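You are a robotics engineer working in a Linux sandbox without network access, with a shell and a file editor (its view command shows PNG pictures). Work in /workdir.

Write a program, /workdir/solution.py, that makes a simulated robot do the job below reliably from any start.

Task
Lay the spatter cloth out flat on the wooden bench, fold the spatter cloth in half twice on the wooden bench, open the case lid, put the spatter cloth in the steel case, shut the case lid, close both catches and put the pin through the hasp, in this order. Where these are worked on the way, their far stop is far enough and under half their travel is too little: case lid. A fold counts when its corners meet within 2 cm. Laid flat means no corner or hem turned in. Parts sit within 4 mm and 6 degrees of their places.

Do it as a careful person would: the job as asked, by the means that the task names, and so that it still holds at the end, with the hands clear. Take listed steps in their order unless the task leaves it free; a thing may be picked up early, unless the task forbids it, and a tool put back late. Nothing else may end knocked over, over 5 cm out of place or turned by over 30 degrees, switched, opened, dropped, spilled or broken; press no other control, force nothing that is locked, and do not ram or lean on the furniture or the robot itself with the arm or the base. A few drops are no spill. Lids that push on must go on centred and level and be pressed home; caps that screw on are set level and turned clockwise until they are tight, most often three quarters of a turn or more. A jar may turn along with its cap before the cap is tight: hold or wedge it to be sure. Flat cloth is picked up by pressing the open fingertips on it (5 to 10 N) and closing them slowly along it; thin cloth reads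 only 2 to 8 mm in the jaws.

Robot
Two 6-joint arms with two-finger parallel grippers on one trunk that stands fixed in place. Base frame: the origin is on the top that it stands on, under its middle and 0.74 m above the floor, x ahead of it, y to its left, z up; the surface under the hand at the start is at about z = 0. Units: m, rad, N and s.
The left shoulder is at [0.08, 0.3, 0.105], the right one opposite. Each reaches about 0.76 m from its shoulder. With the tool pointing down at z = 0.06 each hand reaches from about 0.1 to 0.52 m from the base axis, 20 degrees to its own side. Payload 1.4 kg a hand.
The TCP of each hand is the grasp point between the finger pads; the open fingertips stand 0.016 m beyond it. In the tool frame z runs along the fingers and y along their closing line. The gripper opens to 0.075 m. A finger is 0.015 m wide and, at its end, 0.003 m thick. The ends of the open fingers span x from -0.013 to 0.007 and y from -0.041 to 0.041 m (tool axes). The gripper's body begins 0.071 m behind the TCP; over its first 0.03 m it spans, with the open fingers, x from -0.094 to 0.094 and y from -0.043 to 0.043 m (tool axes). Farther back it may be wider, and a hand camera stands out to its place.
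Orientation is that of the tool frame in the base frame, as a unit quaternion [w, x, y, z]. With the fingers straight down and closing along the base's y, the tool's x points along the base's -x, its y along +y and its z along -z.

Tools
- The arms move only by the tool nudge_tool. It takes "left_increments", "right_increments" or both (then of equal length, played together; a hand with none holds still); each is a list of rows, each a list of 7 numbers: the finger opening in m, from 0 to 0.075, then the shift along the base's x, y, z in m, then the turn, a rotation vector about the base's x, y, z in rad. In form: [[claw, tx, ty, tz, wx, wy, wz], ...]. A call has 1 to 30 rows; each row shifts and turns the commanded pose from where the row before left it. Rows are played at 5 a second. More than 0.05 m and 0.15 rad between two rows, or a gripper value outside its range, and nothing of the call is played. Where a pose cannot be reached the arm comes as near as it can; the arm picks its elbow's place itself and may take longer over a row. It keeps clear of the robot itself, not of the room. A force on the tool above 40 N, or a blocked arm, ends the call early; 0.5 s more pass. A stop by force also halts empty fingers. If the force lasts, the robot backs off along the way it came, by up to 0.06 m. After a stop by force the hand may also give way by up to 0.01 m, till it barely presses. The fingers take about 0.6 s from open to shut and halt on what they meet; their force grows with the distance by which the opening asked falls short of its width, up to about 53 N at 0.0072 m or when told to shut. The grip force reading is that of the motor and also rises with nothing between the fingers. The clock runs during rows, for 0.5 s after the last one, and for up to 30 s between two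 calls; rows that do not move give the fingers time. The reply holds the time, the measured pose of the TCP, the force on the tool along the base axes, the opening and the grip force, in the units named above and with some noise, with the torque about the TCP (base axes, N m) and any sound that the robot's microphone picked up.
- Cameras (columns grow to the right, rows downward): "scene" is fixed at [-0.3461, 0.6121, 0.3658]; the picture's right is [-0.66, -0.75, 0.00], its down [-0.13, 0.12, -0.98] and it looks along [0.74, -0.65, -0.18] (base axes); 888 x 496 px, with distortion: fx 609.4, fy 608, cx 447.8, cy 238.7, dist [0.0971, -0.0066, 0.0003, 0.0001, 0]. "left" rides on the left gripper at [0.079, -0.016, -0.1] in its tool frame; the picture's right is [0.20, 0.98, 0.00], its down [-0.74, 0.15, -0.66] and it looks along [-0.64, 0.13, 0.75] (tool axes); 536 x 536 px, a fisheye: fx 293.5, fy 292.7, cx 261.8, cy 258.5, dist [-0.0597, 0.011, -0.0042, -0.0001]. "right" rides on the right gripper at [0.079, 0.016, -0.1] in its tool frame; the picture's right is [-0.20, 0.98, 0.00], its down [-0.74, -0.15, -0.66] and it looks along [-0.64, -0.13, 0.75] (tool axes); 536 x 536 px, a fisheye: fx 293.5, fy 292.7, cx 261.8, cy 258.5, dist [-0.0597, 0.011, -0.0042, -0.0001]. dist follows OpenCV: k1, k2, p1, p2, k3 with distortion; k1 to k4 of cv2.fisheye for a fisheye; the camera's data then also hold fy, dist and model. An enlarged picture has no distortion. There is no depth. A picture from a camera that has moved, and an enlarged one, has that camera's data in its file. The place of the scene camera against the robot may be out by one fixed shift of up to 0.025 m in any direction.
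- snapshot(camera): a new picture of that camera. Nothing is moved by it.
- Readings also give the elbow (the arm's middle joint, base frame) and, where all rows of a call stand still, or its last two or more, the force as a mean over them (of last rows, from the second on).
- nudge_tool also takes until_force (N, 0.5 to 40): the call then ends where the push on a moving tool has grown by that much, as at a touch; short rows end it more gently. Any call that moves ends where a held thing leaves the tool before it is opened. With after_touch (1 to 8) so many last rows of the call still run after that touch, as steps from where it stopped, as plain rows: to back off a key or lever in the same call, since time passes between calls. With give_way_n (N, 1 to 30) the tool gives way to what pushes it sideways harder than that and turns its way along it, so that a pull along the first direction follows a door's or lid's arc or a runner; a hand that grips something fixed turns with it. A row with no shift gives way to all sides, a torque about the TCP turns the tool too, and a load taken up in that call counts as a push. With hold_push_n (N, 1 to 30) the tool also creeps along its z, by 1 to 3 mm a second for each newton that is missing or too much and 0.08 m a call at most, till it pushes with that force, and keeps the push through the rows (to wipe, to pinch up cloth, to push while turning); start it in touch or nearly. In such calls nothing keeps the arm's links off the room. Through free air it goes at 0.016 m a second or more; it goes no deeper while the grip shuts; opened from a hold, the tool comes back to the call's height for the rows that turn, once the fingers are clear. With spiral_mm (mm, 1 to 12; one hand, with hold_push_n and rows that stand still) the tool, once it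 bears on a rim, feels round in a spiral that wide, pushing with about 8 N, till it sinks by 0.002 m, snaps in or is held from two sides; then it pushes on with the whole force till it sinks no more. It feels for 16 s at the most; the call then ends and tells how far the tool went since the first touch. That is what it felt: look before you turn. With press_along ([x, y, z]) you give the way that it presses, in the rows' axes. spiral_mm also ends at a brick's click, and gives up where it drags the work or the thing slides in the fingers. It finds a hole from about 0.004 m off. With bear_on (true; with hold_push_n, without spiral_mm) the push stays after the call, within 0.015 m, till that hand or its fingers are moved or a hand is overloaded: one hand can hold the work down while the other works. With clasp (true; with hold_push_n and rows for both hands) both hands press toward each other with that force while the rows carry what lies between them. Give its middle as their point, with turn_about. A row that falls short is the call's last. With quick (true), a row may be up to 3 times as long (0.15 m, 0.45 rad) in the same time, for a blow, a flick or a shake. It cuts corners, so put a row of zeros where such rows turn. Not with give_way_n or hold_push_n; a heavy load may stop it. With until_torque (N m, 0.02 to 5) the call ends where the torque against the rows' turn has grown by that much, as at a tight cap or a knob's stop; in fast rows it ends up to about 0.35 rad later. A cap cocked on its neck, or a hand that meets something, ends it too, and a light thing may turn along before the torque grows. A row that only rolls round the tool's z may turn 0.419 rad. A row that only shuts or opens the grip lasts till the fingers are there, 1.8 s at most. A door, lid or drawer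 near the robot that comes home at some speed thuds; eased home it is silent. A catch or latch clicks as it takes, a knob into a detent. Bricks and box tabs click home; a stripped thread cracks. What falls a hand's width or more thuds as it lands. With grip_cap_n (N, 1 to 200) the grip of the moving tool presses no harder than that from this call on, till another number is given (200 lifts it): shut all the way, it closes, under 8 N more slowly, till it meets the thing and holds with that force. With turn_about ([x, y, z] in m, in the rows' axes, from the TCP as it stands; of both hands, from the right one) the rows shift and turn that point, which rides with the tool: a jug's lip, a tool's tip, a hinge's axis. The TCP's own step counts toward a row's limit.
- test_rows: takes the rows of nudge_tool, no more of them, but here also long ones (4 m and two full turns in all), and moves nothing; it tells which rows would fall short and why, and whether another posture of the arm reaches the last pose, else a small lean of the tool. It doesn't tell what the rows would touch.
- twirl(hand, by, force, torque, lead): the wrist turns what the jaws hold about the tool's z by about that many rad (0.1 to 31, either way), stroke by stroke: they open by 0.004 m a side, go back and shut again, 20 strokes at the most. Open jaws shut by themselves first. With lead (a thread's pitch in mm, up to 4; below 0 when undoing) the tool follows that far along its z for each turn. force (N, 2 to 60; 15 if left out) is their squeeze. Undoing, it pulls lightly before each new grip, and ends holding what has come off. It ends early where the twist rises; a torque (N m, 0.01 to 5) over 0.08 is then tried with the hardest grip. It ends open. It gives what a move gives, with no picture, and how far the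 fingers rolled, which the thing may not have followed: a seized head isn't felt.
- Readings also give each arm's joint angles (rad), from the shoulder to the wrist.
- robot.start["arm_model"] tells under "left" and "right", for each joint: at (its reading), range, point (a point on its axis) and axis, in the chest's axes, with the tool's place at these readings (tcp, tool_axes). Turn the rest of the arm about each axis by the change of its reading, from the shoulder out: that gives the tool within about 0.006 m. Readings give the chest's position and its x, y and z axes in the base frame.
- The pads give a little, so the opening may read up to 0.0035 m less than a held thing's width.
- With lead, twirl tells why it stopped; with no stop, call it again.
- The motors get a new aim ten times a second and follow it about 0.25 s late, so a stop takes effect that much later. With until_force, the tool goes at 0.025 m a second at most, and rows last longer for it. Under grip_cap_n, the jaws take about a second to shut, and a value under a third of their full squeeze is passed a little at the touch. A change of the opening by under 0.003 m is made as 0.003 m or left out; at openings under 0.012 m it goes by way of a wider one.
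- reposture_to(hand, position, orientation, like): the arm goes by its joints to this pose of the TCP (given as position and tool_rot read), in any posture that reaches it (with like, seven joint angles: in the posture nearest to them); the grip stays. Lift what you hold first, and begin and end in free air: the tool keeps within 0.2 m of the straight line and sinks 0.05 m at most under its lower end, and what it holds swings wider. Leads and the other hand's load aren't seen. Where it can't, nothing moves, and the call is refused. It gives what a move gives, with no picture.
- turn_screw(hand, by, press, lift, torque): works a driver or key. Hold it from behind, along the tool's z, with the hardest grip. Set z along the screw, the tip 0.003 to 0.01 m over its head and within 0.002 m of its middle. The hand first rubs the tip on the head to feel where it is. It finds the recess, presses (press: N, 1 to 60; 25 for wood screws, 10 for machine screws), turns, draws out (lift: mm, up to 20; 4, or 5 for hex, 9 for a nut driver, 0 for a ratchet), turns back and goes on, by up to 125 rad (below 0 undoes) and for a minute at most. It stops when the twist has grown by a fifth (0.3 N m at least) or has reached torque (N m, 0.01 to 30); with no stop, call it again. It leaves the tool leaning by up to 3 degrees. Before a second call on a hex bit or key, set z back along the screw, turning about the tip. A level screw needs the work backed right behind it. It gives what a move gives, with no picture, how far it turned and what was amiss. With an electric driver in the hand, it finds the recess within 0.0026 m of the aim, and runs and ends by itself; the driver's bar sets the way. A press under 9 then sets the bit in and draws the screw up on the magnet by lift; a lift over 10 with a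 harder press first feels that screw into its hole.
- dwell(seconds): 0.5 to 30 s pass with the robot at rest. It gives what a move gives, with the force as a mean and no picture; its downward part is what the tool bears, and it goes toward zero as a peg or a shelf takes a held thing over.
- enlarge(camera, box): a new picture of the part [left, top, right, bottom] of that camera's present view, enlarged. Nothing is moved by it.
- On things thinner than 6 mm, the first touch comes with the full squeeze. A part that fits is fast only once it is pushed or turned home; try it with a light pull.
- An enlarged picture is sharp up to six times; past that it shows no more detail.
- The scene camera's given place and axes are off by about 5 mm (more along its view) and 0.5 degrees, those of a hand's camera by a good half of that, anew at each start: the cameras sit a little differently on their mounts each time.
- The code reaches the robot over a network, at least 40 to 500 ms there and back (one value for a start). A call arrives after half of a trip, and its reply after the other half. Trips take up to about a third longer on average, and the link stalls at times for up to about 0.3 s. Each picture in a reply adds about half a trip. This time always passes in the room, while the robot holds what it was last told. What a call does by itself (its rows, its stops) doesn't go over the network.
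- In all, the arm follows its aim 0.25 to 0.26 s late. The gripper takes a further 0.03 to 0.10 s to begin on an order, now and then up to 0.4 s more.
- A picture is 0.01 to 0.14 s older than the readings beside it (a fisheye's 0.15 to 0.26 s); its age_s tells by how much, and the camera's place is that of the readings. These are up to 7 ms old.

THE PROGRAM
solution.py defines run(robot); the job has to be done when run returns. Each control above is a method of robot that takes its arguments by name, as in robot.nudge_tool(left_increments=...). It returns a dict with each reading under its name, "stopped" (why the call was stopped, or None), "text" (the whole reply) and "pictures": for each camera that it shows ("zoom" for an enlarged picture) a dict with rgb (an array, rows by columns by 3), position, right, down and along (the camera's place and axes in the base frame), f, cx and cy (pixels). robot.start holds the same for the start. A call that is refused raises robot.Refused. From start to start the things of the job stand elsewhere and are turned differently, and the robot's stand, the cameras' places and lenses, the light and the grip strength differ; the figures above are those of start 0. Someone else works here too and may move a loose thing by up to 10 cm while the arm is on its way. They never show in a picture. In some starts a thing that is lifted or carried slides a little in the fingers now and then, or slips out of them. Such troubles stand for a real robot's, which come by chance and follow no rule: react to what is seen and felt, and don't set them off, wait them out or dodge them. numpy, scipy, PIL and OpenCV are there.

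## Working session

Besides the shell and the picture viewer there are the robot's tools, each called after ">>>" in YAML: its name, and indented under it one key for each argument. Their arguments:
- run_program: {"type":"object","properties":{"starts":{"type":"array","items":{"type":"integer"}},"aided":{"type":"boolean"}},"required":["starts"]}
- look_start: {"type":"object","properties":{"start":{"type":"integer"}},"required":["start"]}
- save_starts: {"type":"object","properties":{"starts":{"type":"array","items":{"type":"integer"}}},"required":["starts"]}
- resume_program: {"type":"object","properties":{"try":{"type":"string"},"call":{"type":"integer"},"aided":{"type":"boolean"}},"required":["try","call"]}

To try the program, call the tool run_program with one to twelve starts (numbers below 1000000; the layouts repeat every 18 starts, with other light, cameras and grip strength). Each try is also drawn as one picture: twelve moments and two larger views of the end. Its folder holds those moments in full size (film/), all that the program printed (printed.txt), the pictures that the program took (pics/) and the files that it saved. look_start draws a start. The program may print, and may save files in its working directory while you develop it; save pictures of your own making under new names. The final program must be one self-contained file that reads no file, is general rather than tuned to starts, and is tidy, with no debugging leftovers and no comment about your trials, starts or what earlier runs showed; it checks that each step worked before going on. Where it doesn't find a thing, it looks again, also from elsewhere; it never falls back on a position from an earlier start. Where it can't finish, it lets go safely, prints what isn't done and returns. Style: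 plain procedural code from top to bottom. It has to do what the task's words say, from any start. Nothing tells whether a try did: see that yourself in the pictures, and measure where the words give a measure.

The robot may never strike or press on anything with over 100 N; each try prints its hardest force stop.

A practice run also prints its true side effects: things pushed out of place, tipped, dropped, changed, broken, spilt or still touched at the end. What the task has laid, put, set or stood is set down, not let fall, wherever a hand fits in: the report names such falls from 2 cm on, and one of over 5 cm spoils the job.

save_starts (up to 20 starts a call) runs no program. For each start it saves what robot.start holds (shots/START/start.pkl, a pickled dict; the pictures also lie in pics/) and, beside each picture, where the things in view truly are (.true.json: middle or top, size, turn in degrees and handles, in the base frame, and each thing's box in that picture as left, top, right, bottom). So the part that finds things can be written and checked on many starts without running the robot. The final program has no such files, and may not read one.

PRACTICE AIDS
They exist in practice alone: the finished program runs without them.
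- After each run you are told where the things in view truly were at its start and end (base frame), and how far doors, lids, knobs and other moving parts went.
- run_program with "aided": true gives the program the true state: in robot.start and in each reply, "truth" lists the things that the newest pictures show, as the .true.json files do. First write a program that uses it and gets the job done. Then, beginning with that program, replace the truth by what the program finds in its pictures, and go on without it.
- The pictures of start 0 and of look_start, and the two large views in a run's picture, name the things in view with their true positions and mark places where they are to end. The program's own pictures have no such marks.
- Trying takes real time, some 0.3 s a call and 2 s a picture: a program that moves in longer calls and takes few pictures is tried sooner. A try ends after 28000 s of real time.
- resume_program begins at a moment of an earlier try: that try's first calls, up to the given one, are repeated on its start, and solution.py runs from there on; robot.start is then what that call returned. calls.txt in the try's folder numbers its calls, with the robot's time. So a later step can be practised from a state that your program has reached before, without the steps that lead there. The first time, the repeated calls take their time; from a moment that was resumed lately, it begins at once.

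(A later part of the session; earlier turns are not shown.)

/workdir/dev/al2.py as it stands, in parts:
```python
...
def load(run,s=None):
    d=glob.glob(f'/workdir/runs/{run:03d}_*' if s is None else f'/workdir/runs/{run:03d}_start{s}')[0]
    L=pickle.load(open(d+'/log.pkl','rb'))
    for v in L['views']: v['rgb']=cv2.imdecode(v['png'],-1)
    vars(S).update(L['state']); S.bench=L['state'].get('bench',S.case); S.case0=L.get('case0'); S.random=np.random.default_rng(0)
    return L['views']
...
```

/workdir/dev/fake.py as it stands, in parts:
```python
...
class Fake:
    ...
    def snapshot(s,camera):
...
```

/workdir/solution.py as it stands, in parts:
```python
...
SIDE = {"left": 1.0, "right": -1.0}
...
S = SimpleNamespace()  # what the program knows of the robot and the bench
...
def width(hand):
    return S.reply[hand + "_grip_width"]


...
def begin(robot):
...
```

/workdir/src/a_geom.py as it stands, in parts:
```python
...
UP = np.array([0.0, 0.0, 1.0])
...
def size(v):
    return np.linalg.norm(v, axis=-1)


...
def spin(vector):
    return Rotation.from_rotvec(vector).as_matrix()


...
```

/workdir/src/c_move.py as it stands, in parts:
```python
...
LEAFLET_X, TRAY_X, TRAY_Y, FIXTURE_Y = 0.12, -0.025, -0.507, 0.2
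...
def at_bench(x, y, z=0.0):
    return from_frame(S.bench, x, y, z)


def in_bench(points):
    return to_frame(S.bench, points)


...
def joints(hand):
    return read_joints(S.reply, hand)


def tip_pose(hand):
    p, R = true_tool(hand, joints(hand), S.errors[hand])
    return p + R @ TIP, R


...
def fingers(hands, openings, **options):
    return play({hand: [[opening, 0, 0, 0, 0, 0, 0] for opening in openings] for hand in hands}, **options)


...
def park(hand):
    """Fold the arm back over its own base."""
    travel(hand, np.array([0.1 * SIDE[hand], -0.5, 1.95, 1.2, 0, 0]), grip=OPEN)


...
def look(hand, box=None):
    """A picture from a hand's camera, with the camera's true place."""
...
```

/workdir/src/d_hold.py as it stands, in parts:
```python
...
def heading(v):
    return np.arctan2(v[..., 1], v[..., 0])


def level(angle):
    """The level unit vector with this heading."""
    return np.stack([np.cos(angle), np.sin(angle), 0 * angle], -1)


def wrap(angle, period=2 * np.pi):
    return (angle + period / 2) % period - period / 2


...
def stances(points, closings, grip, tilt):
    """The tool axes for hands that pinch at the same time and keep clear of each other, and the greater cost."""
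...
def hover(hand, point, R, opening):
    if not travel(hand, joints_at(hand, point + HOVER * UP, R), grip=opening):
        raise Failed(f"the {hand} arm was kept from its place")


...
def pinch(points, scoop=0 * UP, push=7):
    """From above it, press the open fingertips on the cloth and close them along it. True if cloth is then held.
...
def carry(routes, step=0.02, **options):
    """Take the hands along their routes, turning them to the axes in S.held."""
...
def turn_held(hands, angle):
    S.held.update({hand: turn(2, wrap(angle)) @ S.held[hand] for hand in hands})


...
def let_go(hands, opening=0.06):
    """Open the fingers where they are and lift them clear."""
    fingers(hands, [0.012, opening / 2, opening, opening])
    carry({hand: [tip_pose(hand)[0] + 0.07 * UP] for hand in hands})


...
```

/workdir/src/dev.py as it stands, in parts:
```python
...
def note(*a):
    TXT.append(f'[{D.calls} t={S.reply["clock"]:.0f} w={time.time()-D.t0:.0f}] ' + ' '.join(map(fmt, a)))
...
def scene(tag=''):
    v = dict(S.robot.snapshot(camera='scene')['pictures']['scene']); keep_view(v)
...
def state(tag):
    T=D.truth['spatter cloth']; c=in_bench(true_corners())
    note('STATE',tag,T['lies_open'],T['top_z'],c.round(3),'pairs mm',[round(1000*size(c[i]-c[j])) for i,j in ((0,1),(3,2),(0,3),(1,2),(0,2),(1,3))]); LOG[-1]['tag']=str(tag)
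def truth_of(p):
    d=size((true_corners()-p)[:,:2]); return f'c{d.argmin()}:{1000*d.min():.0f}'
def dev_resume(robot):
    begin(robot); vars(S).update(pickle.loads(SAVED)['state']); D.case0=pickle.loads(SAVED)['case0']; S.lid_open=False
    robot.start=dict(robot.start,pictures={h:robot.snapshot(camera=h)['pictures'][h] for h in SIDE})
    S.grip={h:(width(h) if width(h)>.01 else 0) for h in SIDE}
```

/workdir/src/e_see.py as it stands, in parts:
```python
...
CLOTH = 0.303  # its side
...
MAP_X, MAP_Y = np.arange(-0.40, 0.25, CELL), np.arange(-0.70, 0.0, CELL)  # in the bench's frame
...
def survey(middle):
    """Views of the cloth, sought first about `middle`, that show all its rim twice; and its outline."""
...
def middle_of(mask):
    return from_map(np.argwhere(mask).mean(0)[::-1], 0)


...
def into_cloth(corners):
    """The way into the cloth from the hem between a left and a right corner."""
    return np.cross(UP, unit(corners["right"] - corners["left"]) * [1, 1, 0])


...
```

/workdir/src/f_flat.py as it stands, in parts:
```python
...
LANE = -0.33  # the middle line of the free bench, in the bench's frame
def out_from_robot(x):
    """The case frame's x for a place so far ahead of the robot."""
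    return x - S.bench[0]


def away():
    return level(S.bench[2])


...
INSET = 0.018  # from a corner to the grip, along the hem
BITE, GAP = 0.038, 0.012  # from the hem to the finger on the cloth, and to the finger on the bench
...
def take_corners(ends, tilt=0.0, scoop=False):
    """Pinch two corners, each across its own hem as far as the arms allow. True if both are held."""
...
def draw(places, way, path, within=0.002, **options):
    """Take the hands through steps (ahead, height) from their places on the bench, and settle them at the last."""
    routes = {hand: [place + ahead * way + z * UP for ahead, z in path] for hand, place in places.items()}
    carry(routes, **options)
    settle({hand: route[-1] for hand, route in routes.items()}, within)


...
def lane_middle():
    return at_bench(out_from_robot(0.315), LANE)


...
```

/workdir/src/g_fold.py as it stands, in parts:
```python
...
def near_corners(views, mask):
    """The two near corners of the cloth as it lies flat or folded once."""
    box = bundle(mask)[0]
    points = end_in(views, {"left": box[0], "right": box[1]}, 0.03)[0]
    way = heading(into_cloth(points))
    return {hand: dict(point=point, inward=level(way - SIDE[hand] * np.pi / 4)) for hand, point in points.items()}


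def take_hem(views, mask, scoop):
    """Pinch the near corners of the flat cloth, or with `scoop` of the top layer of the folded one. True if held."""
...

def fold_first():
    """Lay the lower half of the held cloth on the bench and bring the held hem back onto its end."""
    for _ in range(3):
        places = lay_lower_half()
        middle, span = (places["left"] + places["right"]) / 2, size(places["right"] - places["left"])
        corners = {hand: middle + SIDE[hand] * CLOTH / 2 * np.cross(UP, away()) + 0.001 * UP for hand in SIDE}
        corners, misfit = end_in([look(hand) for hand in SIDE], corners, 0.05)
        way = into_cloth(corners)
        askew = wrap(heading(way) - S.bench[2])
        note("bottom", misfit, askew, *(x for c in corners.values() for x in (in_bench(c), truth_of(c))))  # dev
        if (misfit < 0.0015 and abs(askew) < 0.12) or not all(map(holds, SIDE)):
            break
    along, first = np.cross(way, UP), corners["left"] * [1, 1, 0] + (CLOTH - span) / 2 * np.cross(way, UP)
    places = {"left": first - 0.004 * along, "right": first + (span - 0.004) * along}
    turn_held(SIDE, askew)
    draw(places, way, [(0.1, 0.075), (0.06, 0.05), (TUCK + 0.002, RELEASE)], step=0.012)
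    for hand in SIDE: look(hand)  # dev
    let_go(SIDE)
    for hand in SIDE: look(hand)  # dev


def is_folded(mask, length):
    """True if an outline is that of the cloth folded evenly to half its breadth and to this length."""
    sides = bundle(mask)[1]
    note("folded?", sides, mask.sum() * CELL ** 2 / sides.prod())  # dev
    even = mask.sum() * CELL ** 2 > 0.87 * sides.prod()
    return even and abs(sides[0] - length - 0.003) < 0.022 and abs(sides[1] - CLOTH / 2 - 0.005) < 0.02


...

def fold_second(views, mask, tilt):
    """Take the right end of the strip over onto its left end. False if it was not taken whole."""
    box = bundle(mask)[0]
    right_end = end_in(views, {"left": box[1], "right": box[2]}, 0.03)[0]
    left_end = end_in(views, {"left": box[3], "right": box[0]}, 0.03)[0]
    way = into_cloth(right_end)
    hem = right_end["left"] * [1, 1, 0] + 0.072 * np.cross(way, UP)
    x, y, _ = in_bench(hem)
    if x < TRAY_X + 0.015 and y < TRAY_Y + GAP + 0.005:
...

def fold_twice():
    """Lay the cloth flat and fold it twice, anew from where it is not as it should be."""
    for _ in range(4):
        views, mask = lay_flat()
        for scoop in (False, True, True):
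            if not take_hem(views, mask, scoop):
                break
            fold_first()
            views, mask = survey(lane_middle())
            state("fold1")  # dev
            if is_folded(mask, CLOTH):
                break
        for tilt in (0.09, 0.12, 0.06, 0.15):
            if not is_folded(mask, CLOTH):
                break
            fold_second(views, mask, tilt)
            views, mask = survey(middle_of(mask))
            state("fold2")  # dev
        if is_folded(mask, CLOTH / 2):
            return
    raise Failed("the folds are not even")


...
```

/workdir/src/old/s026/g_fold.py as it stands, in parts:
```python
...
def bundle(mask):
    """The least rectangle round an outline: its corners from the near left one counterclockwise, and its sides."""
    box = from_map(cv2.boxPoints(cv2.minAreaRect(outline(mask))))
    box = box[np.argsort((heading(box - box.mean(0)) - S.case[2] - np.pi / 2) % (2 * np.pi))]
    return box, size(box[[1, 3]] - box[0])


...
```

```bash
cd /workdir; sed -n 230,234p runs/028_start116/calls.txt | cut -c1-200; cat dev/mk.py; ls -la runs/026*/ | head; cat runs/026*/calls.txt | head -3 | cut -c1-200; grep -h "STATE \(flat\|hem\|fold1\)" runs/028_start{108,109,111,112,115,116,118,120}/log.txt | cut -c1-150 | awk '$6>0.9 || $5=="fold1"' | sed 's/ w=[0-9]*//'
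```

```text
230 393.0 s snapshot
231 395.6 s nudge_tool
232 395.7 s snapshot
233 402.4 s nudge_tool
234 402.4 s snapshot
# mk.py [experiment [RUN START]] : dev build ; mk.py final : the plain program
import sys,pickle,glob,re
src=''.join(open(f).read() for f in sorted(glob.glob('/workdir/src/[a-z]_*.py')))
if sys.argv[1:]==['final']:
    src=''.join(l for l in src.splitlines(True) if not l.rstrip().endswith('# dev'))
else:
    src+=open('/workdir/src/dev.py').read()
    if len(sys.argv)>1: src+=open(f'/workdir/src/{sys.argv[1]}.py').read()
    if len(sys.argv)>3:
        L=pickle.load(open(f'/workdir/runs/{int(sys.argv[2]):03d}_start{sys.argv[3]}/log.pkl','rb'))
        src+=f"\nSAVED={pickle.dumps(dict(state=L['state'],case0=L['case0']))!r}\n"
open('/workdir/solution.py','w').write(src)
total 7100
drwxr-xr-x   4 agent agent    4096 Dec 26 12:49 .
drwxr-xr-x 148 agent agent    4096 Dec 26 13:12 ..
-rw-r--r--   1 agent agent    5651 Jan  1  1970 calls.txt
drwxr-xr-x   2 agent agent    4096 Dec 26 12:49 film
-rw-r--r--   1 agent agent  975911 Jan  1  1970 film.png
-rw-r--r--   1 agent agent 6167201 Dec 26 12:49 log.pkl
-rw-r--r--   1 agent agent    6901 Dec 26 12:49 log.txt
drwxr-xr-x   2 agent agent    4096 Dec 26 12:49 pics
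-rw-r--r--   1 agent agent     335 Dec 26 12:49 printed.txt
1 1.2 s nudge_tool
2 3.1 s nudge_tool
3 4.8 s nudge_tool
[191 t=339] STATE flat 0.99 0.017 [[-0.231,-0.182,0.001],[0.075,-0.19,0.001],[0.066,-0.496,0.001],[-0.225,-0.475,0.001]] pairs mm [306.0,292.0,2
[219 t=394] STATE hem 0.96 0.019 [[-0.211,-0.177,0.001],[0.076,-0.19,0.001],[0.067,-0.496,0.001],[-0.217,-0.474,0.001]] pairs mm [287.0,285.0,29
[241 t=435] STATE hem 0.95 0.019 [[-0.211,-0.177,0.001],[0.076,-0.19,0.001],[0.067,-0.496,0.001],[-0.214,-0.474,0.001]] pairs mm [287.0,282.0,29
[328 t=574] STATE fold1 0.51 0.026 [[-0.06,-0.168,0.007],[-0.067,-0.168,0.001],[-0.15,-0.464,0.002],[-0.141,-0.448,0.003]] pairs mm [9.0,18.0,2
[149 t=307] STATE flat 0.98 0.012 [[-0.201,-0.187,0.003],[0.092,-0.168,0.001],[0.114,-0.471,0.001],[-0.187,-0.476,0.001]] pairs mm [294.0,301.0,
[176 t=368] STATE hem 0.91 0.026 [[-0.165,-0.18,0.001],[0.094,-0.168,0.001],[0.114,-0.471,0.001],[-0.157,-0.476,0.001]] pairs mm [259.0,271.0,29
[244 t=505] STATE fold1 0.49 0.032 [[-0.049,-0.172,0.012],[0.001,-0.226,0.001],[-0.092,-0.461,0.001],[-0.093,-0.445,0.001]] pairs mm [74.0,16.0
[192 t=344] STATE flat 0.96 0.018 [[-0.214,-0.183,0.007],[0.075,-0.189,0.001],[0.07,-0.497,0.001],[-0.234,-0.474,0.001]] pairs mm [289.0,305.0,2
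[400 t=713] STATE flat 1 0.01 [[0.072,-0.176,0.001],[-0.229,-0.176,0.001],[-0.235,-0.478,0.001],[0.066,-0.48,0.008]] pairs mm [301.0,301.0,304.
[425 t=766] STATE hem 0.94 0.016 [[0.078,-0.178,0.001],[-0.21,-0.173,0.001],[-0.218,-0.477,0.001],[0.067,-0.48,0.009]] pairs mm [288.0,285.0,30
[475 t=853] STATE fold1 0.48 0.024 [[-0.098,-0.164,0.006],[-0.092,-0.167,0.006],[-0.121,-0.46,0.001],[-0.109,-0.466,0.001]] pairs mm [7.0,13.0,
[163 t=327] STATE flat 0.96 0.019 [[-0.274,-0.173,0.001],[0.016,-0.174,0.001],[0.021,-0.479,0.001],[-0.281,-0.472,0.001]] pairs mm [290.0,302.0,
[191 t=387] STATE hem 0.97 0.013 [[-0.243,-0.167,0.001],[0.047,-0.183,0.001],[0.033,-0.488,0.001],[-0.264,-0.467,0.001]] pairs mm [290.0,298.0,3
[212 t=430] STATE hem 0.97 0.014 [[-0.246,-0.17,0.001],[0.047,-0.183,0.001],[0.033,-0.488,0.001],[-0.255,-0.47,0.001]] pairs mm [293.0,289.0,300
[271 t=546] STATE fold1 0.48 0.026 [[-0.15,-0.187,0.022],[-0.129,-0.198,0.001],[-0.177,-0.495,0.001],[-0.17,-0.472,0.003]] pairs mm [32.0,24.0,
[567 t=1156] STATE flat 1 0.013 [[0.011,-0.145,0.001],[-0.281,-0.18,0.001],[-0.259,-0.478,0.001],[0.038,-0.442,0.013]] pairs mm [294.0,299.0,29
[593 t=1221] STATE hem 0.98 0.01 [[0.019,-0.144,0.001],[-0.275,-0.178,0.001],[-0.248,-0.476,0.003],[0.042,-0.442,0.009]] pairs mm [296.0,292.0,
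[201 t=346] STATE flat 0.98 0.011 [[-0.279,-0.186,0.001],[0.025,-0.185,0.001],[0.022,-0.489,0.009],[-0.273,-0.481,0.001]] pairs mm [304.0,295.0,
[278 t=473] STATE fold1 0.47 0.034 [[-0.131,-0.178,0.001],[-0.12,-0.186,0.001],[-0.146,-0.488,0.001],[-0.15,-0.466,0.003]] pairs mm [14.0,22.0,
[152 t=258] STATE flat 1 0.012 [[-0.205,-0.177,0.001],[0.095,-0.175,0.001],[0.1,-0.48,0.001],[-0.202,-0.478,0.002]] pairs mm [300.0,302.0,301.0,
[232 t=396] STATE fold1 0.49 0.02 [[-0.043,-0.177,0.004],[-0.041,-0.177,0.001],[-0.052,-0.477,0.003],[-0.055,-0.477,0.003]] pairs mm [4.0,3.0,30
[194 t=349] STATE flat 1 0.009 [[-0.288,-0.176,0.001],[0.016,-0.172,0.001],[0.022,-0.477,0.004],[-0.282,-0.474,0.002]] pairs mm [304.0,304.0,298
[223 t=404] STATE hem 0.98 0.019 [[-0.267,-0.169,0.001],[0.017,-0.172,0.001],[0.027,-0.478,0.004],[-0.272,-0.472,0.003]] pairs mm [284.0,299.0,3
[251 t=464] STATE hem 0.95 0.031 [[-0.254,-0.168,0.001],[0.016,-0.172,0.001],[0.03,-0.477,0.004],[-0.267,-0.47,0.003]] pairs mm [270.0,297.0,302
[301 t=552] STATE fold1 0.51 0.023 [[-0.115,-0.182,0.023],[-0.124,-0.171,0.001],[-0.15,-0.474,0.001],[-0.133,-0.464,0.003]] pairs mm [26.0,20.0
[232 t=370] STATE flat 0.99 0.017 [[0.014,-0.482,0.003],[-0.276,-0.476,0.002],[-0.282,-0.177,0.001],[0.02,-0.18,0.001]] pairs mm [290.0,302.0,30
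[260 t=414] STATE hem 0.92 0.021 [[0.023,-0.48,0.003],[-0.258,-0.475,0.001],[-0.245,-0.172,0.001],[0.02,-0.18,0.002]] pairs mm [281.0,265.0,300.
[348 t=538] STATE fold1 0.5 0.028 [[-0.145,-0.47,0.001],[-0.144,-0.46,0.003],[-0.111,-0.171,0.002],[-0.097,-0.178,0.006]] pairs mm [10.0,16.0,2
```

```bash
cd /workdir; cat > dev/mk.py <<'E'
# mk.py [experiment [RUN]] : dev build (with the saved states of that run, for resumes) ; mk.py final : the plain program
import sys,pickle,glob,re,zlib,base64
src=''.join(open(f).read() for f in sorted(glob.glob('/workdir/src/[a-z]_*.py')))
if sys.argv[1:]==['final']:
    src=''.join(l for l in src.splitlines(True) if not l.rstrip().endswith('# dev'))
else:
    src+=open('/workdir/src/dev.py').read()
    if len(sys.argv)>1: src+=open(f'/workdir/src/{sys.argv[1]}.py').read()
    saved={}
    for run in sys.argv[2:]:
        for d in glob.glob(f'/workdir/runs/{int(run):03d}_*'):
            L=pickle.load(open(d+'/log.pkl','rb')); s=int(re.search(r'start(\d+)',d).group(1))
            v=[v for v in L['views'] if v.get('model')=='fisheye']
            if v: saved[s]=dict(state=L['state'],case0=L['case0'],lens={u['hand']:u['f'] for u in v},first=v[0]['truth'])
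    if saved: src+=f"\nSAVED={base64.b64encode(zlib.compress(pickle.dumps(saved)))!r}\n"
open('/workdir/solution.py','w').write(src)
E
python3 - <<'E'
import re
s=open('/workdir/src/dev.py').read()
s=s[:s.index('def dev_resume')]+'''def dev_resume(robot, keep_case=False):
    import zlib, base64
    begin(robot)
    robot.start=dict(robot.start,pictures={h:robot.snapshot(camera=h)['pictures'][h] for h in SIDE})
    saved=pickle.loads(zlib.decompress(base64.b64decode(SAVED)))
    D.start=min(saved,key=lambda s:sum(abs(f-robot.start['pictures'][h]['f']) for h,f in saved[s]['lens'].items()))
    vars(S).update(saved[D.start]['state']); D.case0=saved[D.start]['case0']; S.lid_open=False
    if not keep_case: S.case=S.bench
    S.grip={h:(width(h) if width(h)>.01 else 0) for h in SIDE}; note('resumed',D.start,time.time()%10000)
'''
open('/workdir/src/dev.py','w').write(s)
E
python3 - <<'E'
import pickle,glob
for d in sorted(glob.glob('/workdir/runs/028_*')):
    L=pickle.load(open(d+'/log.pkl','rb')); print(d[-3:],{u['hand']:u['f'] for u in L['views'] if u.get('model')=='fisheye'}, L['state'].get('near'), L['state']['bench'])
E
grep -n "STATE hem" runs/028_start116/log.txt | cut -c1-40; cat /tmp/g.py | head -30; sed -n 1,200p src/b_calib.py | grep -n "percentile\|def "
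```

```text
108 {'left': 293.5, 'right': 293.5} {'left': np.float64(-0.2216631400728428), 'right': np.float64(-0.2116631400728428)} [ 0.37166314  0.09605782 -0.00098345]
109 {'left': 293.5, 'right': 293.5} {'left': np.float64(-0.17029000617375092), 'right': np.float64(-0.16029000617375092)} [0.32029001 0.09538973 0.00069633]
110 {'left': 293.5, 'right': 293.5} {'left': np.float64(-0.16933834927225042), 'right': np.float64(-0.1493383492722504)} [0.31933835 0.09501964 0.00645864]
111 {'left': 293.5, 'right': 293.5} {'left': np.float64(-0.20074358730232464), 'right': np.float64(-0.22074358730232466)} [ 0.37074359  0.0435806  -0.00832224]
112 {'left': 293.5, 'right': 293.5} {'left': np.float64(-0.27076120260356784), 'right': np.float64(-0.2507612026035678)} [ 0.4207612   0.09471348 -0.00577907]
115 {'left': 293.5, 'right': 293.5} {'left': np.float64(-0.27260254710942056), 'right': np.float64(-0.27260254710942056)} [ 0.42260255  0.04332836 -0.00137752]
116 {'left': 293.5, 'right': 293.5} {'left': np.float64(-0.17009902367469162), 'right': np.float64(-0.1500990236746916)} [0.32009902 0.14489221 0.00520003]
117 {'left': 293.5, 'right': 293.5} {'left': np.float64(-0.2204948066628604), 'right': np.float64(-0.20049480666286038)} [ 0.37049481  0.09279568 -0.00525741]
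118 {'left': 293.5, 'right': 293.5} {'left': np.float64(-0.2735259058592686), 'right': np.float64(-0.2635259058592686)} [ 4.23525906e-01  9.48982950e-02 -1.28145117e-04]
120 {'left': 293.5, 'right': 293.5} {'left': np.float64(-0.2524795111246909), 'right': np.float64(-0.27247951112469093)} [ 0.42247951  0.04690113 -0.00134981]
121 {'left': 293.5, 'right': 293.5} {'left': np.float64(-0.22287761542011467), 'right': np.float64(-0.20287761542011465)} [ 0.37287762  0.1438786  -0.00191567]
125 {'left': 293.5, 'right': 293.5} None [0.31461847 0.16135739 0.01920855]
256:[183 t=317 w=626] STATE hem 0.85 0.0
exec(open('/workdir/dev/fake.py').read().split("if __name__")[0])
exec(compile(open('/workdir/solution.py').read(),'/workdir/solution.py','exec')); os.chdir('/tmp')
import re
cal=pickle.load(open('/workdir/dev/cal2.pkl','rb'))
for n in map(int,sys.argv[2:]):
    TXT.clear(); f=Fake(n); f.truth.append(dict(name='steel case',top=[*CS[n],0],yaw=0)); D.case0=None; robot=Proxy(f); begin(robot); D.start=n
    S.case=S.bench=np.array([*CS[n],0.]); S.errors={h:np.array(cal[n if n in cal else 0][h]) for h in SIDE}
    for h in SIDE: park(h)
    S.near={h:near_edge(h) for h in SIDE}
    t=time.time()
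    try: exec(open(sys.argv[1]).read())
    except Exception: traceback.print_exc()
    print(n,'sim',round(f.t),'cpu',round(time.time()-t))
    for l in TXT:
        if '    ' not in l[:32] and not re.search('view|span|pinched|corner_near|bottom|STATE|pin\\?',l): print(re.sub(r'^\[[^]]*\]','',l)[:150])
10:def blobs(mask, least=1):
17:def outline(mask):
21:def greenness(rgb):
26:def case_mask(view):
31:def case_outline(view):
50:def outline_miss(eye, directions, case):
65:def outline_misses(case, lines):
69:def fingertip_pixels(views):
71:    bright = np.percentile([v["rgb"].max(-1) for v in views], 80, axis=0).astype(np.float32)
80:        dark = blobs(window < (np.median(window[:40]) + np.percentile(window[-40:], 15)) / 2)
88:def fit_errors(views, case, rest):
94:    def misses(x, scale):
```

```bash
cd /workdir; python3 - <<'E'
s=open('dev/mk.py').read()
s=s.replace("lens={u['hand']:u['f'] for u in v},first=v[0]['truth'])","q=[u['q'].round(4).tolist() for u in v]+saved.get(s,{}).get('q',[]))")
open('dev/mk.py','w').write(s)
s=open('src/dev.py').read()
s=s.replace("key=lambda s:sum(abs(f-robot.start['pictures'][h]['f']) for h,f in saved[s]['lens'].items()))","key=lambda s:min(size(np.array(saved[s]['q'])-joints(h)).min() for h in SIDE))")
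open('src/dev.py','w').write(s)

s=open('src/g_fold.py').read()
a=s.index('def fold_first'); b=s.index('def is_folded')
s=s[:a]+'''P = dict(lean=0.5, release=0.03, tuck=0.034, inside=0.006, tilt=0.0, k=0)  # dev


def fold_over(way, far_end, stop, insets, tail):
    """Turn the held end of the cloth over onto its far end, which is first drawn up as far as the point `stop`.

    insets: where each hand holds, along the end from the corner on the left as seen from the far end."""
    across = np.cross(way, UP)
    drawn = max((far_end["left"] / 2 + far_end["right"] / 2 - stop) @ way, 0)
    far_end = {hand: corner - drawn * way for hand, corner in far_end.items()}
    first = far_end["left"] * [1, 1, 0]
    places = {hand: first - inset * across for hand, inset in insets.items()}
    draw(places, -way, [(0.225 - tail, 0.1), (0.21 - tail, 0.145), (0.175 - tail, 0.135)], 0.006)
    if not all(map(holds, SIDE)):
        return False
    far_end, misfit = end_in([look(hand) for hand in SIDE], far_end, 0.05)
    back = into_cloth(far_end)
    note("far end", misfit, wrap(heading(-back) - heading(way)), *(x for c in far_end.values() for x in (in_bench(c), truth_of(c))))  # dev
    scene()  # dev
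    across = np.cross(UP, back)
    places = {hand: far_end["left"] * [1, 1, 0] - inset * across for hand, inset in insets.items()}
    turn_held(SIDE, heading(-back) - heading(way))
    draw(places, back, [(0.095, 0.145 - tail)], 0.01, step=0.015)
    S.held.update({hand: spin(P["lean"] * np.cross(back, UP)) @ S.held[hand] for hand in SIDE})
    draw(places, back, [(tail + 0.02, 0.06), (tail - BITE + P["tuck"], P["release"])], step=0.012)
    for hand in SIDE: look(hand); note("release", hand, tip_pose(hand)[1][:, 2], in_bench(tip_pose(hand)[0]))  # dev
    fingers(SIDE, [0.012, 0.025, 0.04, 0.04])
    for hand in SIDE: look(hand)  # dev
    carry({hand: [tip_pose(hand)[0] - 0.03 * back + 0.025 * UP, tip_pose(hand)[0] - 0.04 * back + 0.08 * UP] for hand in SIDE}, 0.012)
    return True


def fold_first(views, mask):
    box = bundle(mask)[0]
    far_end = {hand: at_bench(in_bench(box[2:]).mean(0)[0], LANE - SIDE[hand] * CLOTH / 2, 0.001) for hand in SIDE}
    stop = at_bench(min(out_from_robot(0.38), LEAFLET_X - 0.08), LANE)
    return fold_over(away(), far_end, stop, {"right": INSET + 0.001, "left": CLOTH - INSET - 0.001}, BITE)


def fold_second(views, mask):
    """Pinch the strip's left end at both corners and turn it over onto the right end."""
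    box = bundle(mask)[0]
    held = end_in(views, {"left": box[3], "right": box[0]}, 0.03)[0]
    far_end = end_in(views, {"left": box[1], "right": box[2]}, 0.03)[0]
    way, breadth = into_cloth(held), size(held["right"] - held["left"])
    along = np.cross(way, UP)
    opening = 0.05
    middle = P["inside"] + opening / 2
    points = {"right": held["left"] * [1, 1, 0] + 0.02 * along + middle * way,
              "left": held["right"] * [1, 1, 0] - 0.03 * along + middle * way}
    axes, cost = stances(points, dict.fromkeys(SIDE, heading(way)), opening, P["tilt"])
    note("second", cost, breadth, *(x for h in SIDE for x in (in_bench(points[h]), axes[h][:, 2], axes[h][:, 0])), truth_of(held["left"]))  # dev
    if cost > 8:
        return False
    for hand in ("right", "left"):
        hover(hand, points[hand], axes[hand], opening)
    if not pinch(points, P["k"] * way):
        let_go(SIDE)
        return False
    turn_held(SIDE, S.bench[2] - np.pi / 2 - heading(way))
    x = in_bench(np.array(list(held.values()))).mean(0)[0]
    y = in_bench(np.array(list(far_end.values()))).mean(0)[1]
    far_end = {hand: at_bench(x - SIDE[hand] * breadth / 2, y, 0.001) for hand in SIDE}
    return fold_over(level(S.bench[2] - np.pi / 2), far_end, at_bench(x, -0.36), {"left": 0.03, "right": breadth - 0.02}, middle + opening / 2)


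'''+s[b:]
a=s.index('def fold_second(views, mask, tilt)'); b=s.index('def fold_twice')
s=s[:a]+s[b:]
open('src/g_fold.py','w').write(s)
E
cat > src/x15.py <<'E'


def main(robot):
    dev_resume(robot)
    P.update({116: dict(lean=.5), 108: dict(lean=0), 115: dict(lean=.5, inside=-.012, tilt=.06)}.get(D.start, {}))
    views, mask = survey(lane_middle())
    if take_hem(views, mask, False) and fold_first(views, mask):
        views, mask = survey(lane_middle()); state('fold1')
        if fold_second(views, mask):
            views, mask = survey(lane_middle()); state('fold2')
    note('end', time.time() % 10000)
E
python3 dev/mk.py; cat > /tmp/s1.py <<'E'
def end_in(views,corners,reach=0): return corners,0
def holds(h): return True
x0=out_from_robot(.17); 
def fakemask(x0,x1):
    m=np.zeros((len(MAP_X),len(MAP_Y)),np.uint8); m[np.ix_((MAP_X>x0)&(MAP_X<x1),(MAP_Y>-.48)&(MAP_Y<-.178))]=1; return m
def corner_near(*a): return None
def is_bare(*a): return False
m=fakemask(x0,min(x0+.3,.11))
print(take_corners(near_corners([],m)), fold_first([],m))
xs=min(out_from_robot(0.38), LEAFLET_X - 0.08); park('left')
print(fold_second([],fakemask(xs-.155,xs)))
E
python3 /tmp/g.py /tmp/s1.py 0 1 7 17 2>&1 | cut -c1-190
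```

```text
True True
False
0 sim 37 cpu 10
 take 0.1673 1 0 0
 carry left room 0.1483 clear 0.0152 jump 0.07291 z [0.06,-0.3,-0.95] y [1.0,-0.03,0.08]
 carry right room 0.1409 clear 0.0152 jump 0.0713 z [0.01,-0.24,-0.97] y [1.0,0.02,0.01]
 far end 0 0 [0.01,-0.4815,0.001] c2:92 [0.01,-0.1785,0.001] c1:82
 carry left room 0.1497 clear 0.03022 jump 0.02478 z [0.07,-0.27,-0.96] y [1.0,-0.04,0.08]
 carry right room 0.1458 clear 0.03022 jump 0.0494 z [-0.05,-0.24,-0.97] y [1.0,0.01,-0.06]
 carry left room 0.1481 clear 0.01657 jump 0.07197 z [-0.11,-0.31,-0.95] y [0.99,-0.04,-0.1]
 carry right room 0.1458 clear 0.03031 jump 0.07658 z [-0.35,-0.27,-0.9] y [0.93,0.02,-0.36]
 release left [-0.1189,-0.2629,-0.9575] [-0.024,-0.1975,0.03]
 release right [-0.2776,-0.2614,-0.9244] [-0.024,-0.4625,0.03]
 carry left room 0.1445 clear 0.01657 jump 0.04141 z [-0.1,-0.58,-0.81] y [0.99,-0.02,-0.11]
 carry right room 0.1413 clear 0.03105 jump 0.03584 z [-0.07,-0.31,-0.95] y [1.0,0.03,-0.09]
 second 38.7 0.154 [-0.115,-0.21,0.0] [0.5147,-0.0908,-0.8525] [0.8396,-0.148,0.5227] [-0.011,-0.21,0.0] [-0.0905,0.0422,-0.995] [-0.9018,0.4205,0.099
True True
True
1 sim 73 cpu 19
 take 0.2064 1 0 0
 carry left room 0.1467 clear 0.02506 jump 0.05721 z [0.09,-0.26,-0.96] y [0.99,-0.03,0.1]
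 carry right room 0.1178 clear 0.01778 jump 0.1515 z [0.18,0.05,-0.98] y [-0.98,0.09,-0.18]
 far end 0 0 [0.04,-0.4815,0.001] c2:100 [0.04,-0.1785,0.001] c1:72
 carry left room 0.1485 clear 0.05297 jump 0.026 z [0.1,-0.22,-0.97] y [0.99,-0.04,0.11]
 carry right room 0.141 clear 0.05297 jump 0.07969 z [0.01,0.16,-0.99] y [-1.0,0.08,0.01]
 carry left room 0.1469 clear 0.01722 jump 0.05591 z [-0.16,-0.29,-0.94] y [0.99,-0.06,-0.15]
 carry right room 0.1472 clear 0.03685 jump 0.08308 z [-0.33,0.15,-0.93] y [-0.93,0.09,0.34]
 release left [-0.1894,-0.264,-0.9457] [0.006,-0.1975,0.03]
 release right [-0.2868,0.1568,-0.9451] [0.006,-0.4625,0.03]
 carry left room 0.1453 clear 0.01722 jump 0.07307 z [-0.09,-0.51,-0.86] y [1.0,-0.03,-0.08]
 carry right room 0.1404 clear 0.03685 jump 0.03507 z [-0.04,0.1,-0.99] y [-0.99,0.11,0.05]
 second 2.144 0.154 [-0.085,-0.21,0.0] [0.5147,-0.0908,-0.8525] [0.8396,-0.148,0.5227] [0.019,-0.21,0.0] [-0.1354,0.0632,-0.9888] [-0.8961,0.4179,0.14
 carry left room 0.1225 clear 0.01035 jump 0.08262 z [0.51,-0.22,-0.83] y [-0.23,-0.97,0.12]
 carry right room 0.144 clear 0.01053 jump 0.1151 z [0.25,-0.0,-0.97] y [0.46,0.88,0.11]
 far end 0 0 [-0.115,-0.36,0.001] c3:110 [0.039,-0.36,0.001] c2:49
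 carry left room 0.1105 clear 0.00507 jump 0.1462 z [0.6,-0.34,-0.72] y [-0.25,-0.94,0.24]
 carry right room 0.3111 clear 0.006377 jump 0.08929 z [0.1,-0.11,-0.99] y [0.45,0.89,-0.06]
 carry left room 0.07582 clear -0.002065 jump 0.7334 z [0.21,-0.8,-0.55] y [-0.19,-0.59,0.78]
 carry right room 0.2186 clear -0.002028 jump 0.2189 z [-0.25,0.07,-0.97] y [0.64,0.76,-0.11]
 release left [0.1963,-0.7842,-0.5886] [-0.085,-0.308,0.03]
 release right [-0.2106,0.0877,-0.9736] [0.019,-0.308,0.03]
 carry left room 0.1334 clear 0.01285 jump 0.1942 z [0.26,-0.51,-0.82] y [-0.2,-0.86,0.47]
 carry right room 0.1272 clear 0.01108 jump 0.2994 z [0.12,0.91,-0.4] y [0.39,0.32,0.86]
True True
False
7 sim 38 cpu 11
 take 0.04621 1 0 0
 carry left room 0.1474 clear 0.05951 jump 0.0569 z [0.05,-0.36,-0.93] y [1.0,-0.01,0.06]
 carry right room 0.1464 clear 0.02522 jump 0.07123 z [0.04,-0.07,-1.0] y [1.0,0.03,0.03]
 far end 0 0 [-0.04,-0.4815,0.001] c3:81 [-0.04,-0.1785,0.001] c0:83
 carry left room 0.1495 clear 0.07666 jump 0.0242 z [0.05,-0.34,-0.94] y [1.0,-0.01,0.06]
 carry right room 0.1606 clear 0.08182 jump 0.02856 z [0.03,-0.06,-1.0] y [1.0,0.03,0.02]
 carry left room 0.1495 clear 0.01531 jump 0.1811 z [-0.04,-0.38,-0.92] y [1.0,-0.03,-0.03]
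 carry right room 0.1513 clear 0.03053 jump 0.07387 z [-0.34,-0.09,-0.94] y [0.94,0.03,-0.34]
 release left [-0.0146,-0.4078,-0.9129] [-0.074,-0.1975,0.03]
 release right [-0.356,-0.0832,-0.9308] [-0.074,-0.4625,0.03]
 carry left room 0.1423 clear 0.01581 jump 0.1048 z [-0.07,-0.64,-0.76] y [0.99,0.04,-0.13]
 carry right room 0.136 clear 0.03053 jump 0.03421 z [-0.06,-0.19,-0.98] y [1.0,0.03,-0.07]
 second 149.6 0.154 [-0.165,-0.21,0.0] [0.6178,-0.2881,-0.7317] [-0.6631,0.3092,-0.6816] [-0.061,-0.21,0.0] [-0.2678,0.1249,-0.9553] [-0.8658,0.4037,0
True True
True
17 sim 69 cpu 19
 take 0.1315 1 0 0
 carry left room 0.1501 clear 0.01942 jump 0.06402 z [0.04,-0.14,-0.99] y [1.0,0.02,0.03]
 carry right room 0.1311 clear 0.01224 jump 0.08831 z [0.13,0.19,-0.97] y [-0.99,-0.04,-0.14]
 far end 0 0 [0.04,-0.4815,0.001] c2:100 [0.04,-0.1785,0.001] c1:72
 carry left room 0.1542 clear 0.02326 jump 0.02354 z [0.04,-0.11,-0.99] y [1.0,0.02,0.03]
 carry right room 0.1479 clear 0.02326 jump 0.05525 z [0.05,0.19,-0.98] y [-1.0,-0.05,-0.06]
 carry left room 0.1476 clear 0.0291 jump 0.04389 z [-0.3,-0.2,-0.93] y [0.95,0.01,-0.31]
 carry right room 0.1487 clear 0.02181 jump 0.07719 z [-0.37,0.21,-0.91] y [-0.93,-0.05,0.37]
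 release left [-0.3324,-0.1573,-0.9299] [0.006,-0.1975,0.03]
 release right [-0.3867,0.1997,-0.9003] [0.006,-0.4625,0.03]
 carry left room 0.1423 clear 0.0291 jump 0.02708 z [-0.13,-0.39,-0.91] y [0.99,0.01,-0.15]
 carry right room 0.1411 clear 0.02181 jump 0.03888 z [-0.06,0.19,-0.98] y [-1.0,-0.02,0.06]
 second 2.5 0.154 [-0.085,-0.21,0.0] [0.679,0.0594,-0.7317] [-0.7289,-0.0638,-0.6816] [0.019,-0.21,0.0] [-0.1801,0.084,-0.9801] [-0.8882,0.4142,0.1987
 carry left room 0.3205 clear 0.01779 jump 0.06898 z [0.71,-0.01,-0.7] y [-0.09,0.99,-0.11]
 carry right room 0.1358 clear 0.01807 jump 0.0704 z [-0.18,0.39,-0.9] y [0.46,0.84,0.27]
 far end 0 0 [-0.115,-0.36,0.001] c3:110 [0.039,-0.36,0.001] c2:49
 carry left room 0.3366 clear 0.01752 jump 0.05226 z [0.72,-0.01,-0.7] y [-0.09,0.99,-0.12]
 carry right room 0.144 clear 0.01794 jump 0.0592 z [-0.18,0.39,-0.9] y [0.42,0.86,0.29]
 carry left room 0.4702 clear 0.01546 jump 0.09013 z [0.81,-0.09,-0.58] y [-0.0,0.99,-0.16]
 carry right room 0.3077 clear 0.01617 jump 0.06474 z [-0.09,0.51,-0.86] y [0.38,0.81,0.44]
 release left [0.8133,-0.0484,-0.5798] [-0.085,-0.308,0.03]
 release right [-0.1045,0.4963,-0.8619] [0.019,-0.308,0.03]
 carry left room 0.5867 clear 0.01386 jump 0.1266 z [0.79,-0.16,-0.59] y [0.04,0.98,-0.21]
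 carry right room 0.4363 clear 0.01151 jump 0.2984 z [0.19,0.38,-0.9] y [0.77,0.52,0.38]
```

```bash
cd /workdir; python3 - <<'E'
s=open('src/g_fold.py').read()
a=s.index('P = dict('); b=s.index('def is_folded')
s=s[:a]+'''P = dict(lean=0.5, release=0.03, tuck=-0.004, inside=0.008, tilt=0.0, k=0, opening=0.05)  # dev


def end_of(views, mask, way):
    """The left and right corner of that end of the cloth from which `way` leads into it."""
    box = bundle(mask)[0]
    rough = {side: box[np.argmin(box @ (way - sign * np.cross(UP, way)))] for side, sign in SIDE.items()}
    return end_in(views, rough, 0.03)[0]


def take_end(end, insets):
    """Pinch a pleat along an end of the cloth, with each hand at its distance from the left corner. True if held."""
    way = into_cloth(end)
    points = {hand: end["left"] * [1, 1, 0] + inset * np.cross(way, UP) + (P["inside"] + P["opening"] / 2) * way for hand, inset in insets.items()}
    axes, cost = stances(points, dict.fromkeys(SIDE, heading(way)), P["opening"], P["tilt"])
    note("take_end", cost, *(x for h in SIDE for x in (in_bench(points[h]), axes[h][:, 2].round(2), axes[h][:, 0].round(2))), *map(truth_of, end.values()))  # dev
    if cost > 8:
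        return False
    for hand in ("right", "left"):
        hover(hand, points[hand], axes[hand], P["opening"])
    if not pinch(points, P["k"] * way):
        let_go(SIDE)
        return False
    return True


def fold_over(way, far_end, insets):
    """Draw the cloth along by its held end till its far end is at these corners, and turn the held end over onto it."""
    tail = P["inside"] + P["opening"]
    places = {hand: far_end["right"] * [1, 1, 0] + inset * np.cross(way, UP) for hand, inset in insets.items()}
    draw(places, -way, [(0.245 - tail, 0.08), (0.215 - tail, 0.135), (0.18 - tail, 0.13)], 0.006)
    if not all(map(holds, SIDE)):
        return False
    far_end, misfit = end_in([look(hand) for hand in SIDE], far_end, 0.05)
    back = into_cloth(far_end)
    note("far end", misfit, wrap(heading(-back) - heading(way)), *(x for c in far_end.values() for x in (in_bench(c), truth_of(c))))  # dev
    scene()  # dev
    places = {hand: far_end["right"] * [1, 1, 0] + inset * np.cross(UP, back) for hand, inset in insets.items()}
    turn_held(SIDE, heading(-back) - heading(way))
    draw(places, back, [(0.105, 0.15 - tail)], 0.01, step=0.015)
    S.held.update({hand: spin(P["lean"] * np.cross(back, UP)) @ S.held[hand] for hand in SIDE})
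    draw(places, back, [(tail + 0.02, 0.06), (tail + P["tuck"], P["release"])], step=0.012)
    for hand in SIDE: look(hand); note("release", hand, tip_pose(hand)[1][:, 2], in_bench(tip_pose(hand)[0]))  # dev
    fingers(SIDE, [0.012, 0.025, 0.04, 0.04])
    for hand in SIDE: look(hand)  # dev
    carry({hand: [tip_pose(hand)[0] - 0.03 * back + 0.025 * UP, tip_pose(hand)[0] - 0.04 * back + 0.08 * UP] for hand in SIDE}, 0.012)
    return True


def end_about(middle, way, breadth):
    return {side: middle + sign * breadth / 2 * np.cross(UP, way) for side, sign in SIDE.items()}


def fold_first(views, mask):
    """Fold the flat cloth's left half over to the right."""
    way = np.cross(away(), UP)
    end, insets = end_of(views, mask, way), {"right": 0.02, "left": CLOTH - 0.025}
    if not take_end(end, insets):
        return False
    turn_held(SIDE, heading(way) - heading(into_cloth(end)))
    x = min(out_from_robot(0.16) + CLOTH / 2, LEAFLET_X - 0.005 - CLOTH / 2)
    return fold_over(way, end_about(at_bench(x, -0.345, 0.001), -way, CLOTH), insets)


def fold_second(views, mask):
    """Fold the strip's near half over away from the robot."""
    end = end_of(views, mask, away())
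    breadth = size(end["right"] - end["left"])
    insets = {"left": 0.028, "right": breadth - 0.02}
    if not take_end(end, insets):
        return False
    turn_held(SIDE, S.bench[2] - heading(into_cloth(end)))
    y = in_bench(middle_of(mask))[1]
    return fold_over(away(), end_about(at_bench(min(out_from_robot(0.38), 0.04), y, 0.001), -away(), breadth), insets)


'''+s[b:]
open('src/g_fold.py','w').write(s)
E
python3 dev/mk.py; cat > /tmp/s1.py <<'E'
def end_in(views,corners,reach=0): return corners,0
def holds(h): return True
def fakemask(x0,x1,y0,y1):
    m=np.zeros((len(MAP_X),len(MAP_Y)),np.uint8); m[np.ix_((MAP_X>x0)&(MAP_X<x1),(MAP_Y>y0)&(MAP_Y<y1))]=1; return m
x1=min(out_from_robot(.44),.1)
r=fold_first([],fakemask(x1-.303,x1,-.483,-.18))
x1=min(out_from_robot(.16)+.303,.115); park('left')
print(r,fold_second([],fakemask(x1-.303,x1,-.345,-.19)))
E
python3 /tmp/g.py /tmp/s1.py 0 1 3 4 7 8 13 17 2>&1 | awk '/carry/{ if($4<r[$2]||!($2 in r)) r[$2]=$4; if(c==""||$6<c) c=$6; if($8>j) j=$8; next} /take_end|^True|^False/{ if(c!="") printf "   carry room l %s r %s clear %s jump %s\n", r["left"],r["right"],c,j; delete r; c=""; j=0} /far end/{next} /release/{printf " rel %s", $3; next} {print}' | cut -c1-200
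```

```text
True True
0 sim 70 cpu 19
 take_end 0.6489 [-0.209,-0.214,0.0] [0.05,0.0,-1.0] [-0.99,-0.09,-0.05] [0.049,-0.214,0.0] [0.43,0.08,-0.9] [-0.89,-0.16,-0.43] c1:72 c0:115
 rel [0.0905,-0.0893,-0.9919] rel [0.4027,0.4909,-0.7725]   carry room l  r  clear 0.01185 jump 0.1221
 take_end 0.09739 [-0.177,-0.219,0.0] [-0.0,-0.61,-0.8] [0.0,0.8,-0.61] [-0.177,-0.325,0.0] [0.0,0.64,-0.76] [-0.0,-0.76,-0.64] c0:90 c3:154
 rel [-0.1862,-0.3814,-0.9055] rel [-0.1504,0.816,-0.5581]   carry room l  r  clear 0.01384 jump 0.1933
True True
1 sim 70 cpu 19
 take_end 1.866 [-0.179,-0.214,0.0] [0.1,0.0,-1.0] [-1.0,0.0,-0.1] [0.079,-0.214,0.0] [0.49,0.18,-0.85] [-0.8,-0.29,-0.52] c1:85 c0:85
 rel [0.0616,-0.0891,-0.9941] rel [0.4599,0.5549,-0.6933]   carry room l  r  clear 0.01375 jump 0.1785
 take_end 1.196 [-0.155,-0.219,0.0] [-0.0,-0.68,-0.73] [0.0,0.73,-0.68] [-0.155,-0.325,0.0] [-0.16,0.45,-0.88] [-0.3,0.82,0.48] c0:69 c3:142
 rel [-0.2874,-0.3896,-0.875] rel [-0.2856,0.6149,-0.7351]   carry room l  r  clear 0.01147 jump 0.1284
True True
3 sim 72 cpu 19
 take_end 1.942 [-0.209,-0.214,0.0] [-0.32,-0.12,-0.94] [-0.88,-0.32,0.34] [0.049,-0.214,0.0] [0.05,-0.02,-1.0] [-0.94,0.34,-0.05] c1:72 c0:115
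 rel [-0.2625,-0.4935,-0.8292] rel [0.1848,0.4001,-0.8976]   carry room l  r  clear 0.007954 jump 0.1083
 take_end 0.1323 [-0.177,-0.219,0.0] [-0.0,-0.61,-0.8] [0.0,0.8,-0.61] [-0.177,-0.325,0.0] [0.0,0.48,-0.88] [0.0,0.88,0.48] c0:90 c3:154
 rel [-0.0868,-0.4373,-0.8951] rel [-0.3003,0.4892,-0.8189]   carry room l  r  clear 0.0141 jump 0.1253
True True
4 sim 72 cpu 19
 take_end 0.8281 [-0.259,-0.214,0.0] [0.24,-0.06,-0.97] [0.94,-0.25,0.25] [-0.001,-0.214,0.0] [0.1,0.0,-1.0] [-1.0,0.0,-0.1] c1:76 c0:164
 rel [0.1633,-0.355,-0.9205] rel [0.0653,0.4501,-0.8906]   carry room l  r  clear 0.009572 jump 0.1219
 take_end 0.07348 [-0.227,-0.219,0.0] [-0.0,-0.61,-0.8] [0.0,0.8,-0.61] [-0.227,-0.325,0.0] [0.0,0.43,-0.9] [0.0,0.9,0.43] c0:140 c3:188
 rel [-0.256,-0.5261,-0.811] rel [-0.3972,0.4353,-0.8079]   carry room l  r  clear 0.0159 jump 0.1313
False True
7 sim 38 cpu 10
 take_end 21.4 [-0.259,-0.214,0.0] [-0.47,-0.22,-0.85] [0.77,0.36,-0.52] [-0.001,-0.214,0.0] [0.39,0.0,-0.92] [-0.92,0.0,-0.39] c1:76 c0:164
 take_end 0.05047 [-0.227,-0.219,0.0] [-0.0,-0.61,-0.8] [0.0,0.8,-0.61] [-0.227,-0.325,0.0] [0.0,0.43,-0.9] [0.0,0.9,0.43] c0:140 c3:188
 rel [-0.0694,-0.4739,-0.8779] rel [-0.3597,0.4942,-0.7914]   carry room l  r  clear 0.01484 jump 0.1332
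True True
8 sim 68 cpu 19
 take_end 2.101 [-0.179,-0.214,0.0] [0.05,0.0,-1.0] [-1.0,0.0,-0.05] [0.079,-0.214,0.0] [0.41,0.15,-0.9] [-0.85,-0.31,-0.43] c1:85 c0:85
 rel [0.0771,0.0435,-0.9961] rel [0.3767,0.5344,-0.7566]   carry room l  r  clear 0.01339 jump 0.1094
 take_end 0.4506 [-0.155,-0.219,0.0] [-0.0,-0.61,-0.8] [0.0,0.8,-0.61] [-0.155,-0.325,0.0] [-0.08,0.47,-0.88] [-0.15,0.86,0.48] c0:69 c3:142
 rel [-0.3171,-0.3833,-0.8675] rel [-0.3547,0.5862,-0.7284]   carry room l  r  clear 0.01138 jump 0.09546
True True
13 sim 73 cpu 18
 take_end 1.82 [-0.209,-0.214,0.0] [0.05,-0.0,-1.0] [1.0,-0.0,0.05] [0.049,-0.214,0.0] [0.09,-0.03,-1.0] [-0.93,0.34,-0.1] c1:72 c0:115
 rel [-0.1284,-0.0875,-0.9879] rel [0.1587,0.3948,-0.9049]   carry room l  r  clear 0.01336 jump 0.1446
 take_end 0.05295 [-0.177,-0.219,0.0] [-0.0,-0.61,-0.8] [0.0,0.8,-0.61] [-0.177,-0.325,0.0] [0.0,0.52,-0.85] [-0.0,-0.85,-0.52] c0:90 c3:154
 rel [-0.2243,-0.368,-0.9024] rel [-0.3143,0.6885,-0.6536]   carry room l  r  clear 0.01573 jump 0.1665
True True
17 sim 68 cpu 19
 take_end 1.768 [-0.179,-0.214,0.0] [-0.1,-0.01,-1.0] [-0.99,-0.09,0.1] [0.079,-0.214,0.0] [0.2,-0.03,-0.98] [-0.97,0.17,-0.2] c1:85 c0:85
 rel [-0.0348,0.1483,-0.9883] rel [0.3019,0.3416,-0.89]   carry room l  r  clear 0.01602 jump 0.1545
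 take_end 0.0292 [-0.155,-0.219,0.0] [-0.0,-0.64,-0.76] [0.0,0.76,-0.64] [-0.155,-0.325,0.0] [0.0,0.61,-0.8] [-0.0,-0.8,-0.61] c0:69 c3:142
 rel [-0.3315,-0.3619,-0.8713] rel [-0.2801,0.8204,-0.4984]
```

```bash
cd /workdir; cat > src/x15.py <<'E'


def main(robot):
    dev_resume(robot)
    P.update({116: dict(lean=.5), 108: dict(lean=0), 109: dict(lean=.5, release=.045)}.get(D.start, {}))
    views, mask = survey(lane_middle())
    if fold_first(views, mask):
        views, mask = survey(lane_middle()); state('fold1')
        if fold_second(views, mask):
            views, mask = survey(lane_middle()); state('fold2')
    note('end', time.time() % 10000)
E
python3 dev/mk.py x15 28; ls -la solution.py; for a in "116 151" "109 148" "108 190"; do set -- $a; sed -n "$2p" runs/028_start$1/calls.txt; done
```

```text
-rw-r--r-- 1 agent agent 143540 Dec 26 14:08 solution.py
151 257.6 s nudge_tool
148 306.9 s nudge_tool
190 338.6 s nudge_tool
```

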